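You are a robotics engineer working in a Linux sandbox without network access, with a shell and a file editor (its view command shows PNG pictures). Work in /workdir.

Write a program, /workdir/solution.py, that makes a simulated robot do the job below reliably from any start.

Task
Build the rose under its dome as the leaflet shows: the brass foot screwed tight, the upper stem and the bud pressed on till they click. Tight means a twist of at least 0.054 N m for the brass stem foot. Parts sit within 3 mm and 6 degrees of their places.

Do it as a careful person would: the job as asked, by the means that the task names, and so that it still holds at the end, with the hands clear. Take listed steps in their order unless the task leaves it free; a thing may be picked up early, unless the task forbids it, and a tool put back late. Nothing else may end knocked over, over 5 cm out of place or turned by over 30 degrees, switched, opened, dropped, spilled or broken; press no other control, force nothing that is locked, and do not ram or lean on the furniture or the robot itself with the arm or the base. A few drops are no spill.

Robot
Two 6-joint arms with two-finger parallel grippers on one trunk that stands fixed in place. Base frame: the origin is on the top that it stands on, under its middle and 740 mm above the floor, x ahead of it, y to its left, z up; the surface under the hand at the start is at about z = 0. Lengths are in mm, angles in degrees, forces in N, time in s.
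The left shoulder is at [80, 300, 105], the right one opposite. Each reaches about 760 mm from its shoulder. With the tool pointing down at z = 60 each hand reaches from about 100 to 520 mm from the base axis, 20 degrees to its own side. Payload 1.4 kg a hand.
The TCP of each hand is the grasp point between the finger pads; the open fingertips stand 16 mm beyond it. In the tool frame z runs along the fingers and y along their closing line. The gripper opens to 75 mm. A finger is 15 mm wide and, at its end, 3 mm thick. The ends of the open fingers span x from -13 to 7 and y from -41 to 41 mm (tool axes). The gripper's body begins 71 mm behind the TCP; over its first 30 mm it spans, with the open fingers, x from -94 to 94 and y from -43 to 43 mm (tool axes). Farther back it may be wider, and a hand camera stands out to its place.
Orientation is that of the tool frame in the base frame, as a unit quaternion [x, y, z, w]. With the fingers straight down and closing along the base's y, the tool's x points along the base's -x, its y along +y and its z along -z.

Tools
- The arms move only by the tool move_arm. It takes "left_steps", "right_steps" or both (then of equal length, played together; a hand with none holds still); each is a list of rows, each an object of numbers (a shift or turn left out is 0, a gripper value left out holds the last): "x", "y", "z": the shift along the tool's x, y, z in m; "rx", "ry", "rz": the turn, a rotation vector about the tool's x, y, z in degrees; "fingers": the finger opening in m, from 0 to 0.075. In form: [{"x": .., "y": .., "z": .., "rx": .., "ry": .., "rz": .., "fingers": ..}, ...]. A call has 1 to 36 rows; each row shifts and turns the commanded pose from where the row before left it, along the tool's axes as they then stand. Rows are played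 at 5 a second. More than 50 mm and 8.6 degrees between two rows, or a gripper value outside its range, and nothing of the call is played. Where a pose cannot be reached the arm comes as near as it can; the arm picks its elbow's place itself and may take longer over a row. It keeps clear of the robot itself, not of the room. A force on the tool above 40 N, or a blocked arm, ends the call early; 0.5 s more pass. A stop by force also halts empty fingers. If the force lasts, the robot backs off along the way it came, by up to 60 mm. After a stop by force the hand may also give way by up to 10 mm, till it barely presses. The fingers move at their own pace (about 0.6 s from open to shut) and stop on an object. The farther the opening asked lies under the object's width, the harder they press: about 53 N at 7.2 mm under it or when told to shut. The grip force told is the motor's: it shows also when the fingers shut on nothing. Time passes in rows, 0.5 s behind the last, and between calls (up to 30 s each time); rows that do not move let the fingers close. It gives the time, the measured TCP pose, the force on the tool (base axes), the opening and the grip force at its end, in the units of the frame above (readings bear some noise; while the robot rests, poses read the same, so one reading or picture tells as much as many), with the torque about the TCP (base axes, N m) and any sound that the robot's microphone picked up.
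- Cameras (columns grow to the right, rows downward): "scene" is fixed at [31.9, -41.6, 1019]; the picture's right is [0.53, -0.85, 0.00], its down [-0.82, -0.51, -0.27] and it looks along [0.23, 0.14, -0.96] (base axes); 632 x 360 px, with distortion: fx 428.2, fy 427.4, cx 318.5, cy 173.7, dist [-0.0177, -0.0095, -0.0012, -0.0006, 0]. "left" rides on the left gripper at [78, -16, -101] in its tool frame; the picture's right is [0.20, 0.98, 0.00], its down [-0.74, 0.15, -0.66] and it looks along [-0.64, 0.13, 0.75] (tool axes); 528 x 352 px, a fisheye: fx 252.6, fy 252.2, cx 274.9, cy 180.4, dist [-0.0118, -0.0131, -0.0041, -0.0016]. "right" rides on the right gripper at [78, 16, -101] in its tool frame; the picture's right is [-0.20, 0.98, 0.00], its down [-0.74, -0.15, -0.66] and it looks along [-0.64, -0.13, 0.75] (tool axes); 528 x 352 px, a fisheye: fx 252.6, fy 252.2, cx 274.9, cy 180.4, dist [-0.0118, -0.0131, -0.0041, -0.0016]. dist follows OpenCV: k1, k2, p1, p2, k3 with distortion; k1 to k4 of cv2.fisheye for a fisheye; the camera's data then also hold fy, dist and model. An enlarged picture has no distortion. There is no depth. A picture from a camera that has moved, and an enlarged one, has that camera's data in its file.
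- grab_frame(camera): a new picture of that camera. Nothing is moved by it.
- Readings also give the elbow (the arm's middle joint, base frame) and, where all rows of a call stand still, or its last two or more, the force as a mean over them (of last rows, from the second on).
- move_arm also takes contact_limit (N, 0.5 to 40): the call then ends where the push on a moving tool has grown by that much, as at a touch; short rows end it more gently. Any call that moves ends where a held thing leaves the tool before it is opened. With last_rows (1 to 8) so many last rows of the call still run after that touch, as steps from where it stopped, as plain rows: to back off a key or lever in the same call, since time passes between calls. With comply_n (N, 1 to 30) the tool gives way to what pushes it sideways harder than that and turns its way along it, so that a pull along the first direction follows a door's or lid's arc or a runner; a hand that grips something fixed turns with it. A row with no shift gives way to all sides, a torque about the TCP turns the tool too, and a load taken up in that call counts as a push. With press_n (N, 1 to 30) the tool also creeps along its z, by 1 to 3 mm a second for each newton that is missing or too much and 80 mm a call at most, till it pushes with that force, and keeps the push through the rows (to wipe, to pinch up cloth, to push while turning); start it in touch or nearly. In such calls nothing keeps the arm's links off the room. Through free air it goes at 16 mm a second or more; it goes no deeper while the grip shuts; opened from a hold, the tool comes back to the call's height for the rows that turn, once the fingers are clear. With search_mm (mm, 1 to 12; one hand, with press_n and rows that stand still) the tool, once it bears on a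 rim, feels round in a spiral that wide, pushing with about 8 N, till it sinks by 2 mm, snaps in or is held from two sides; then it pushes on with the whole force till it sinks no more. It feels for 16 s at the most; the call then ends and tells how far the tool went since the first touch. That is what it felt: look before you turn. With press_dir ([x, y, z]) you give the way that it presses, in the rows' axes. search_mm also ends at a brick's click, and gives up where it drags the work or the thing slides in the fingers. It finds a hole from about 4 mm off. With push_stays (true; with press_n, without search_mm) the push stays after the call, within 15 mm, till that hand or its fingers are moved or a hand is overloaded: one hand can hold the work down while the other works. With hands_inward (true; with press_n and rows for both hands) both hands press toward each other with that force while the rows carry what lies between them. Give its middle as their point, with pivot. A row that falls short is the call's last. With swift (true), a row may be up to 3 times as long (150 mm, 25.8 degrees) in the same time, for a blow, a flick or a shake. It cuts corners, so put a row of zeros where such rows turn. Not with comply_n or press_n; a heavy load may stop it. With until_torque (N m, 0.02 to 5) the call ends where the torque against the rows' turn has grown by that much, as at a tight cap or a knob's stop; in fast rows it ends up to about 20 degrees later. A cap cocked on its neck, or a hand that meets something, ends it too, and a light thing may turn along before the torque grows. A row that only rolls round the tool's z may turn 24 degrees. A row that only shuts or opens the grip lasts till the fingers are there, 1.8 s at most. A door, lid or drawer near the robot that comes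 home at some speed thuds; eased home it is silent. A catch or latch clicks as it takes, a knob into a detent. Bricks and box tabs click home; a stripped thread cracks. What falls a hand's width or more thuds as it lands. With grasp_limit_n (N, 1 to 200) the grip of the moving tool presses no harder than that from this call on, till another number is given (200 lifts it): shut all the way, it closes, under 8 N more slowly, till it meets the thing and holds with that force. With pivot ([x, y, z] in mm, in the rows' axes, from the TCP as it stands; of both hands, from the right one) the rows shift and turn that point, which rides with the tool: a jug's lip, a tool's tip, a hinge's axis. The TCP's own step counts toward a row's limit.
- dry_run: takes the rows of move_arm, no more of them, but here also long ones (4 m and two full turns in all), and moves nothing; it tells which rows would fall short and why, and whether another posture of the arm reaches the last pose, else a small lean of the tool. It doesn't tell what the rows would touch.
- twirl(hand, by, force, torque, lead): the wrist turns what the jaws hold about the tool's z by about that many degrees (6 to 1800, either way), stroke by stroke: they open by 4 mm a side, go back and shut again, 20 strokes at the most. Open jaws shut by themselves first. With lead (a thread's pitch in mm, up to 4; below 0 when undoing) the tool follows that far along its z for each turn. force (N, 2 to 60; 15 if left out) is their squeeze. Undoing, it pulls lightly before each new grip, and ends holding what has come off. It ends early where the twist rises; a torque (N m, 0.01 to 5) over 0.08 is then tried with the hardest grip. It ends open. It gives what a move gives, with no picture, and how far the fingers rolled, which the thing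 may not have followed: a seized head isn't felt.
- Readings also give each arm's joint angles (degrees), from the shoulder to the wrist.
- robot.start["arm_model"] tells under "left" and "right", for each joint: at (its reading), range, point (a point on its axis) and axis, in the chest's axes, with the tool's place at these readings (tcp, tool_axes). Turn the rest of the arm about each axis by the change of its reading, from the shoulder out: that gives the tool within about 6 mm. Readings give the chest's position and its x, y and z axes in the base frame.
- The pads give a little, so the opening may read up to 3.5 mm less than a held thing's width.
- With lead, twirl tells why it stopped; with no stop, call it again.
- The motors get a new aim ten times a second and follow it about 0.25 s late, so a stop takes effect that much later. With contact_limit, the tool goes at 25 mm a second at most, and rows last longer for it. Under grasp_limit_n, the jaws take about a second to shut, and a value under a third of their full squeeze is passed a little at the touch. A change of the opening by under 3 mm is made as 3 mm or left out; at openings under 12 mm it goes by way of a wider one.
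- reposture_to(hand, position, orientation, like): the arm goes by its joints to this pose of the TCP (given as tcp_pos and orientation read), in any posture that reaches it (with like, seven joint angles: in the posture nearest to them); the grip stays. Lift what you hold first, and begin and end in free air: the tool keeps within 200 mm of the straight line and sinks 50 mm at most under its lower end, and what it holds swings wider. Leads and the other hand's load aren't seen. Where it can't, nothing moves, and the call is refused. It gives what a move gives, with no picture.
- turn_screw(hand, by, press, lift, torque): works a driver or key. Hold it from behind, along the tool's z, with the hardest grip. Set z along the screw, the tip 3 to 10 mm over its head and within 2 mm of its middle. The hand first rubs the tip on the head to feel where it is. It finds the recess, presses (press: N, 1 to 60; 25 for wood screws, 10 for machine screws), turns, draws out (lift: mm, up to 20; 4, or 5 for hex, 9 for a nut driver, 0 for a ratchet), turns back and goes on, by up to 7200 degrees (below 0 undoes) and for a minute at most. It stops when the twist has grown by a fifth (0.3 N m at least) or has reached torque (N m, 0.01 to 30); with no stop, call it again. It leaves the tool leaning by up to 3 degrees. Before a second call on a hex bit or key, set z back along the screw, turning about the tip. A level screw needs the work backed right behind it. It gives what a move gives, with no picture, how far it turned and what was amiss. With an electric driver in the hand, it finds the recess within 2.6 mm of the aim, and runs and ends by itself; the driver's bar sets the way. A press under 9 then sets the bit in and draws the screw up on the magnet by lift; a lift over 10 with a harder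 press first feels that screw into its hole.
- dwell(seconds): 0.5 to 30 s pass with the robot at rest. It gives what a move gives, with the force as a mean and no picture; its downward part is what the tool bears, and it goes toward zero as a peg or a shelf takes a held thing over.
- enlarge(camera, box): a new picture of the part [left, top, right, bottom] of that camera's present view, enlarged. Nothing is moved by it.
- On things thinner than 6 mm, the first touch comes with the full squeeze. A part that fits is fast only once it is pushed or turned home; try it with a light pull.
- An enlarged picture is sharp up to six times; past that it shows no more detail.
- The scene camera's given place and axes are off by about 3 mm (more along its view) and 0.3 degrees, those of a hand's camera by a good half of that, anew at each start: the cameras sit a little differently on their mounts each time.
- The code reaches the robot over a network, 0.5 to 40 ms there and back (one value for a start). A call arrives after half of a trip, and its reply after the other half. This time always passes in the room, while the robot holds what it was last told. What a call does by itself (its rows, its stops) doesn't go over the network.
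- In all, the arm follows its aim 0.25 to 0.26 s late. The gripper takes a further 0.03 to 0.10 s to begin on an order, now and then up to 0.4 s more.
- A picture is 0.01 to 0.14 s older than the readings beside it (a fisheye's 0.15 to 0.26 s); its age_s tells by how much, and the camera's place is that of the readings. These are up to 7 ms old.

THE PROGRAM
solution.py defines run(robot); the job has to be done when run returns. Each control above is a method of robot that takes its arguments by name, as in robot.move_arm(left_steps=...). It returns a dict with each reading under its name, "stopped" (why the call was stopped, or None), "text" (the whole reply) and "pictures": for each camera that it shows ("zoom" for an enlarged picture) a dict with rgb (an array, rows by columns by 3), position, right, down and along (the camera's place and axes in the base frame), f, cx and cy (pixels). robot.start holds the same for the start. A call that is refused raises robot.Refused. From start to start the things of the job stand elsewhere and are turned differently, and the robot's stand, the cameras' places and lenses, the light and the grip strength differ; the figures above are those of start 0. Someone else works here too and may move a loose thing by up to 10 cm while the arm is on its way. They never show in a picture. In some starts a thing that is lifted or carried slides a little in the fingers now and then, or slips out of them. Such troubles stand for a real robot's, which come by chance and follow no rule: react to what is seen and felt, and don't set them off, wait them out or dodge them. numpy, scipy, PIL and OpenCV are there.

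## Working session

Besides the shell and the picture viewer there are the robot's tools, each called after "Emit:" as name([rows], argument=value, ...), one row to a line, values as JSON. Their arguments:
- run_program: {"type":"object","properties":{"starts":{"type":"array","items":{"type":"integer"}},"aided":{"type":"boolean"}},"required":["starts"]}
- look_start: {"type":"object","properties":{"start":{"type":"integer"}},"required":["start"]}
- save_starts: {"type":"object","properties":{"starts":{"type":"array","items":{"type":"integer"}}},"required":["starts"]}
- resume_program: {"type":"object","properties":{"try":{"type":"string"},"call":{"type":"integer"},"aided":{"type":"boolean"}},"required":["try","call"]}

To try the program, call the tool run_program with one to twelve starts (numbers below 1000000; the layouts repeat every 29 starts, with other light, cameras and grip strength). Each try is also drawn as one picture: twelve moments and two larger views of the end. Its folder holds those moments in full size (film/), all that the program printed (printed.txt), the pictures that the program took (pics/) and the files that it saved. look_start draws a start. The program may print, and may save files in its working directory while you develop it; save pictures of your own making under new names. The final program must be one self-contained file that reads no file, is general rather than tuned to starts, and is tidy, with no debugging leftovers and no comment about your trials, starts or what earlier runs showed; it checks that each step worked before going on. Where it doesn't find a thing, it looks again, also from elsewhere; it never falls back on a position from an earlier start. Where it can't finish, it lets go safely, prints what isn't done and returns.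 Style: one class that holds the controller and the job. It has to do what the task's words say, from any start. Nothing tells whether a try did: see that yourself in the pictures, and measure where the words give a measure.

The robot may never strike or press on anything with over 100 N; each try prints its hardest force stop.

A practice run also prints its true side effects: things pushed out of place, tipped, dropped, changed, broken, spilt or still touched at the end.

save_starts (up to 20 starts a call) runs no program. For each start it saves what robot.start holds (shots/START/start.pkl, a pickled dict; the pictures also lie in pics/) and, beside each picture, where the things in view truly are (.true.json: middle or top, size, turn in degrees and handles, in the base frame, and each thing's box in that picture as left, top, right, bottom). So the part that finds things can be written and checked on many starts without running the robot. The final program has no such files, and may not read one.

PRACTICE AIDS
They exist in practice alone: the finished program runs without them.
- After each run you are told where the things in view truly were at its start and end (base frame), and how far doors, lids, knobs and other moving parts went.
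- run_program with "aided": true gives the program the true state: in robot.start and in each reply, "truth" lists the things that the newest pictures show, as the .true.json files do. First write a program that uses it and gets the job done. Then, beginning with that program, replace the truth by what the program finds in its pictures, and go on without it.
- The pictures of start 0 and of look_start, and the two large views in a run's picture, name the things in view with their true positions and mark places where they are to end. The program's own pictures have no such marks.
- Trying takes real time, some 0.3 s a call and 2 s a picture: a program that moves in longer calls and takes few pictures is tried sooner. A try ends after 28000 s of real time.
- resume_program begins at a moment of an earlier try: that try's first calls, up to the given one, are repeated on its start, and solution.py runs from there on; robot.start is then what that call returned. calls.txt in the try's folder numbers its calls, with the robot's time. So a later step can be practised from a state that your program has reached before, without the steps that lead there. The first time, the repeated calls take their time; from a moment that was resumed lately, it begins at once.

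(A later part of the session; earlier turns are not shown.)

```bash
cd /workdir && cat src/h_handle.py; cat tmp/d1.py tmp/d2.py
```

```text
    # ---- Taking and placing ----

    def pick(self, hand, name, grip, grasp, standoffs=(STANDOFF, 10)):
        """Closes in on a part by sight and grips it; grasp is the tool's pose in the part's frame."""
        self.grip(hand, grip.opening)
        self.go_to(hand, backed(self.things[name] @ grasp, standoffs[0]))
        for standoff, reach in zip(standoffs, (10, 4, 3)):
            if standoff < standoffs[0]:
                self.slide(hand, backed(self.things[name] @ grasp, standoff), 5)
            self.measure(hand, name, reach, covariance(reach, reach / 2 if self.held[OTHER[hand]] else 1.5, 2, 4))
        self.settle(hand, backed(self.things[name] @ grasp, 5), weights=(1.2, 1.2, 0.8, 0.5, 0.5, 0.15))
        self.close_on(hand, name, grip, self.things[name] @ grasp)

    def close_on(self, hand, name, grip, tool):
        """Goes the last bit to a tool pose and grips the part there."""
        self.settle(hand, tool, weights=(1.2, 1.2, 1.2, 0.5, 0.5, 0.15), tries=4, learn=False)
        width = self.grip(hand, 0, grip.force)
        self.note('gripped', name, hand, width, 'miss', self.tool(hand)[:3, 3] - tool[:3, 3])  # dev
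        if not -4.5 < width - grip.width < 7:
            self.grip(hand, grip.opening)
            raise RuntimeError('the fingers missed the %s' % PARTS[name].title)
        T = self.things.pop(name)
        rest, axis = np.eye(4), T[:3, :3] @ [0, 0, PARTS[name].middle]
        if tilt_of(T) > 45 and not self.held[OTHER[hand]]:
            lowest = (PARTS[name].patches @ T[2, :3]).min()
            rest = pose(T[:3, :3], [-axis[0], -axis[1], -lowest])
        taken = inverse(self.tool(hand)) @ T
        self.held[hand] = SimpleNamespace(name=name, pose=taken, taken=taken, grip=grip, rest=rest, worn=0)

    def lift(self, plan):
        """Takes a part up."""
        hand = plan.hand
        self.note('lift', plan.name, hand, 'tilt', plan.tilt, 'score', plan.score, 'direct', plan.direct)  # dev
        self.lookout(OTHER[hand])
        self.pick(hand, plan.name, plan.grip, plan.grasp)
        self.slide(hand, shifted(self.tool(hand), LIFT * UP), 5)
        self.measure_load(hand, hand)

    def open_up(self, hand):
        """Lets the load go where it is."""
        load = self.held[hand]
        if not self.held[OTHER[hand]]:
            self.things[load.name] = self.tool(hand) @ load.pose
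        self.held[hand] = None
        self.relax(hand)
        self.grip(hand, load.grip.release, 8)

    def let_go(self, hand):
        self.open_up(hand)
        self.slide(hand, backed(self.tool(hand), 8), 2, learn=False)
        self.slide(hand, backed(self.tool(hand), STANDOFF - 8), 5)

    def hand_over(self, giver):
        """Passes a part that is held by its lower end to the other hand, which takes its top."""
        taker, load = OTHER[giver], self.held[giver]
        load.worn += 1
        self.lookout(taker)
        giving, grasp = self.plan_meeting(giver)
        self.go_to(giver, giving)
        self.measure_load(giver, giver)
        self.things[load.name] = self.tool(giver) @ load.pose
        self.pick(taker, load.name, PARTS[load.name].above, grasp, (70, STANDOFF, 10))
        self.let_go(giver)
        self.measure_load(taker, taker)

    def tool_for(self, hand, T, spun):
        """The tool pose that puts the load at T, turned about its axis as near as can be to the tool pose spun."""
        grasp = self.held[hand].pose
        R = spun[:3, :3] @ grasp[:3, :3]
        return pose(swing(R[:, 2], T[:3, 2]) @ R, T[:3, 3]) @ inverse(grasp)

    def seat(self, name, above=0.):
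        return self.things['plinth'] @ pose(None, [0, 0, PARTS[name].seat + above])

    def offset(self, hand, target):
        """Where the load is, counted from a target pose."""
        return (self.tool(hand) @ self.held[hand].pose - target)[:3, 3]

    def nudge(self, hand, T, spun, push=0.):
        """Takes one small step that brings the load toward the pose T."""
        q = self.trim(hand, self.tool_for(hand, T, spun), self.held[hand].pose[:3, 3], (2, 2, 1.2, 0.7, 0.7, 0.1))[1]
        self.follow(hand, np.linspace(self.joints(hand), q, 4)[1:], learn=False, push=push)

    def lower(self, hand, target, spun, stop, patience):
        """Lowers the load in small steps, and pecks round where it catches; gives the height that is left."""
        height, stuck, aside = self.offset(hand, target)[2], 0, np.zeros(3)
        for _ in range(40):
            if height < stop or stuck >= (patience if height > stop + 2 else min(patience, 3)):
                break
            if not stuck:
                caught = self.offset(hand, target) * [1, 1, 0]
            if stuck > 1 and height > stop + 2:
                aside = caught / 2 + 0.75 * np.sqrt(stuck - 1) * turn(2, 137.5 * stuck)[:, 0]
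                self.nudge(hand, shifted(target, (height + 1.5) * UP + aside), spun)
            self.nudge(hand, shifted(target, max(height - 2.5, stop - 1) * UP + aside), spun, min(stuck, 2))
            now = self.offset(hand, target)[2]
            self.note('  down', stuck, self.offset(hand, target), 'ft', self.readings[hand + '_ft_force'])  # dev
            height, stuck = min(height, now), 0 if height - now > 0.7 else stuck + 1
        return height

    def park(self, hand):
        """Puts the load down on a free spot of the board, upright if it is held by its top."""
        load = self.held[hand]
        self.lookout(OTHER[hand])
        target = self.plan_parking(hand)
        spun = target @ inverse(load.pose)
        self.go_to(hand, shifted(spun, 25 * UP))
        if load.worn < 5:
            self.measure_load(hand, hand)
        goal = self.tool_for(hand, target, spun)
        self.slide(hand, shifted(goal, 8 * UP), 4)
        self.settle(hand, shifted(goal, 5 * UP), load.pose[:3, 3], (0.4, 0.4, 0.5, 0.7, 0.7, 0.1))
        target[:2, 3] += self.offset(hand, target)[:2]
        self.lower(hand, target, spun, -4, 2)
        self.let_go(hand)
        R = self.things[load.name][:3, :3]
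        self.things[load.name] = pose(swing(R[:, 2], target[:3, 2]) @ R, target[:3, 3])
        self.parked.add(load.name)
        self.measure(hand, load.name, 6, covariance(4, 1.5, 1, 5))

    def align(self, hand, eye, spun, above, tolerance):
        """Brings the load over its seat by sight."""
        load = self.held[hand]
        weights, point = np.array([1, 1, 0.27, 0.4, 0.4, 0.07]) / tolerance, load.pose[:3, 3]
        for _ in range(4):
            self.measure_plinth(eye, [self.measure_load(hand, eye, 0.5)])
            goal, point = self.tool_for(hand, self.seat(load.name, above), spun), load.pose[:3, 3]
            self.note('offset', load.name, self.offset(hand, self.seat(load.name)), tilt_of(self.tool(hand) @ load.pose))  # dev
            if self.trim(hand, goal, point, weights)[0] < 1:
                return
            if norm(goal[:3, 3] - self.tool(hand)[:3, 3]) > 14:
                self.slide(hand, goal, 4)
            self.settle(hand, goal, point, 1.35 * weights)

    def press(self, hand):
        """Pushes the load down with a growing force; tells whether it clicked."""
        self.relax(hand)
        q, unloaded, clicks, force = self.joints(hand), self.aim[hand] - self.biased[hand], self.clicks, 4
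        with suppress(RuntimeError):
            while force < 38 and self.clicks == clicks:
                self.play(hand, [unloaded + self.bias(hand, q, force + more) for more in (1, 2, 3, 4, 4, 4)])
                force += 4
                self.note('  press', force, self.readings[hand + '_ft_force'], self.clicks - clicks)  # dev
            self.play(hand, [unloaded + self.bias(hand, q, less) for less in np.linspace(force, 0, 8)])
        return self.clicks > clicks

    def mount_load(self, hand, spun):
        """Carries the load over its seat, lowers it, presses it home if it has to click, and lets go."""
        load = self.held[hand]
        name, shape = load.name, PARTS[load.name]
        eye = OTHER[hand] if name == 'dome' else hand
        load.worn += 1
        over = self.tool_for(hand, self.seat(name, shape.entry + 16), spun)
        if norm(self.offset(hand, self.seat(name))[:2]) < 15:
            self.slide(hand, shifted(self.tool(hand), (over - self.tool(hand))[2, 3] * UP), 4, learn=False)
        else:
            self.lookout(OTHER[hand])
        self.go_to(hand, over)
        if name == 'dome':
            self.look_at(eye, apply(self.seat(name), 110 * UP), (260, 330), (10, 40))
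            for above in (shape.entry + 4, 100, 50):
                self.align(hand, eye, spun, above, 2.5)
        self.align(hand, eye, spun, *((14, 1.1) if name == 'dome' else (shape.entry + 5, 0.67)))
        clicks = self.clicks
        height = self.lower(hand, self.seat(name), spun, shape.stop, 6 if name == 'dome' else 12)
        self.note('lowered', name, height)  # dev
        if height > shape.stop + 2:
            raise RuntimeError('the %s does not go down to its seat' % shape.title)
        if name in CLICKING:
            if self.clicks == clicks and not self.press(hand):
                raise RuntimeError('the %s did not click' % shape.title)
            self.built.append(name)
        if self.held[hand]:
            self.let_go(hand)
        if name in self.built:
            return self.set_plinth(self.things['plinth'])
        self.check_seat(eye, name)

    def seat_offset(self, eye, name):
        """Looks at a part on the plinth; gives its pose counted from its seat."""
        self.measure_plinth(eye)
        T = inverse(self.seat(name)) @ self.things.get(name, self.seat(name))
        self.things[name] = self.seat(name, np.clip(T[2, 3], 0, 4)) @ pose(swing(T[:3, 2], UP) @ T[:3, :3])
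        self.measure(eye, name, 6, covariance(1.2, 4, 2.5, 8))
        return inverse(self.seat(name)) @ self.things[name]

    def check_seat(self, eye, name):
        """Counts a part as built once it is seen on its seat; in doubt it looks again from elsewhere."""
        shape = PARTS[name]
        for again in (False, True, True):
            self.find('plinth')
            if again:
                self.lookout(OTHER[eye])
                self.look_at(eye, self.seat(name, shape.middle)[:3, 3], np.array([150, 220]) + 1.2 * shape.middle,
                             (15, 45), [self.joints(eye)])
            with suppress(RuntimeError):
                T = self.seat_offset(eye, name)
                self.note('seated', name, T[:3, 3], tilt_of(T))  # dev
                if norm(T[:2, 3]) < 4.5 and T[2, 3] < SEATED[name] and tilt_of(T) < 7:
                    return self.count_built(name)
        raise RuntimeError('the %s does not sit right' % shape.title)

    def count_built(self, name):
        self.built.append(name)
        self.set_plinth(self.things['plinth'])

    # ---- Screwing ----

    def swing_round(self, hand, tilt, start, end, height, sink=0., **options):
        """Turns the tool about the foot's axis from one spin to another."""
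        t = np.linspace(0, 1, 3 + int(abs(end - start) / 6.5))[1:]
        grasps = grasp_pose(PARTS['foot'].grip, tilt, start + (end - start) * t)
        path = self.solve(hand, self.seat('foot') @ pose(None, (height - sink * t)[:, None] * UP) @ grasps)
        if self.joint_margin(hand, path).min() < -1:
            raise RuntimeError('out of reach for the %s arm' % hand)
        self.follow(hand, path, **options)

    def spin_of(self, hand, near):
        """How the tool is turned about the foot's axis."""
        across = (inverse(self.seat('foot')) @ self.tool(hand))[:3, 1]
        return near + (heading_of(across) + 90 - near) % 360 - 180

    def stroke(self, hand, tilt, spin, end, height, idle):
        """Turns the gripped foot clockwise, near its seat bit by bit; tells whether the twist rose and stayed up.

        idle gathers the twist that is read while the foot runs free. The push keeps the plinth from turning."""
        firm = 0
        while firm == 1 or (not firm and spin > end):
            step = 3 if firm else min(spin - end, 18 if height < 0.9 else 360)
            self.swing_round(hand, tilt, spin, spin - step, height, step / 360, learn=False, push=10)
            spin, height, twist = spin - step, height - step / 360, self.readings[hand + '_moment'][2]
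            self.note('  turn', spin, twist, np.median(idle), self.opening(hand))  # dev
            firm = (firm + 1) * (twist > np.median(idle) + NIP)
            if height > 0.9 or twist < np.median(idle) + NIP / 2:
                idle.append(twist)
        return firm > 1

    def screw(self):
        """Turns the foot home stroke by stroke, till it is felt to be tight and seen to be down."""
        hand, tilt, low, high = self.plan_screwing()
        self.note('screwing', hand, tilt, low, high)  # dev
        grip, idle, tight = copy(PARTS['foot'].grip), [0.07], False
        grasp = grasp_pose(grip, tilt, high)
        self.lookout(OTHER[hand])
        self.grip(hand, grip.opening)
        self.go_to(hand, backed(self.seat('foot') @ grasp, STANDOFF))
        for stroke in range(30):
            height = self.seat_height(hand)
            self.note('stroke', stroke, 'height', height, 'tight', tight, idle[-1])  # dev
            if tight and height < 1.8:
                self.tight = True
                return self.slide(hand, backed(self.tool(hand), STANDOFF), 4)
            if stroke:
                self.swing_round(hand, tilt, self.spin_of(hand, (low + high) / 2), high, height)
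            else:
                self.slide(hand, backed(self.seat('foot', height) @ grasp, 5), 4)
            self.measure_plinth(hand)
            self.things['foot'] = self.seat('foot', height)
            grip.force += 2 * (stroke > 13)
            try:
                self.close_on(hand, 'foot', grip, self.things['foot'] @ grasp)
                tight = self.stroke(hand, tilt, high, low, height, idle)
            finally:
                self.set_plinth(self.things['plinth'])
                if self.held[hand]:
                    self.open_up(hand)
        raise RuntimeError('the foot did not come tight')

    def seat_height(self, hand):
        """How far the foot stands above its seat."""
        self.built.remove('foot')
        try:
            return self.seat_offset(hand, 'foot')[2, 3]
        finally:
            self.built.append('foot')
exec(open('/workdir/lab.py').read())
DATA=pickle.load(open('/workdir/tmp/domes.pk','rb'))
def prep(v):
    v.image=cv2.GaussianBlur(np.sqrt(v.rgb.astype(np.float32)),(0,0),.8); v.free=v.free.astype(np.float32); v.edges=None; return v
def holder(v): return next((h for h in HANDS if v.held[h]),None)
exec(open('/workdir/tmp/d1.py').read())
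ims=[]
for v in DATA:
    if v.kind=='measure' and not holder(v) and 'dome' not in v.built and 'bud' in v.built and norm(v.things['dome'][:2,3]-v.things['plinth'][:2,3])<10 and v.run!='045_start30':
        prep(v); T=v.things['dome']; f=locate(v,PARTS['dome'],[T],covariance(1,1,.5),3,T); T=f.pose
        ims.append(rectify(v,T,62,100,186,6,step=10)[:,:,:]); 
        if len(ims)==3: break
tile(ims,2,800)
```

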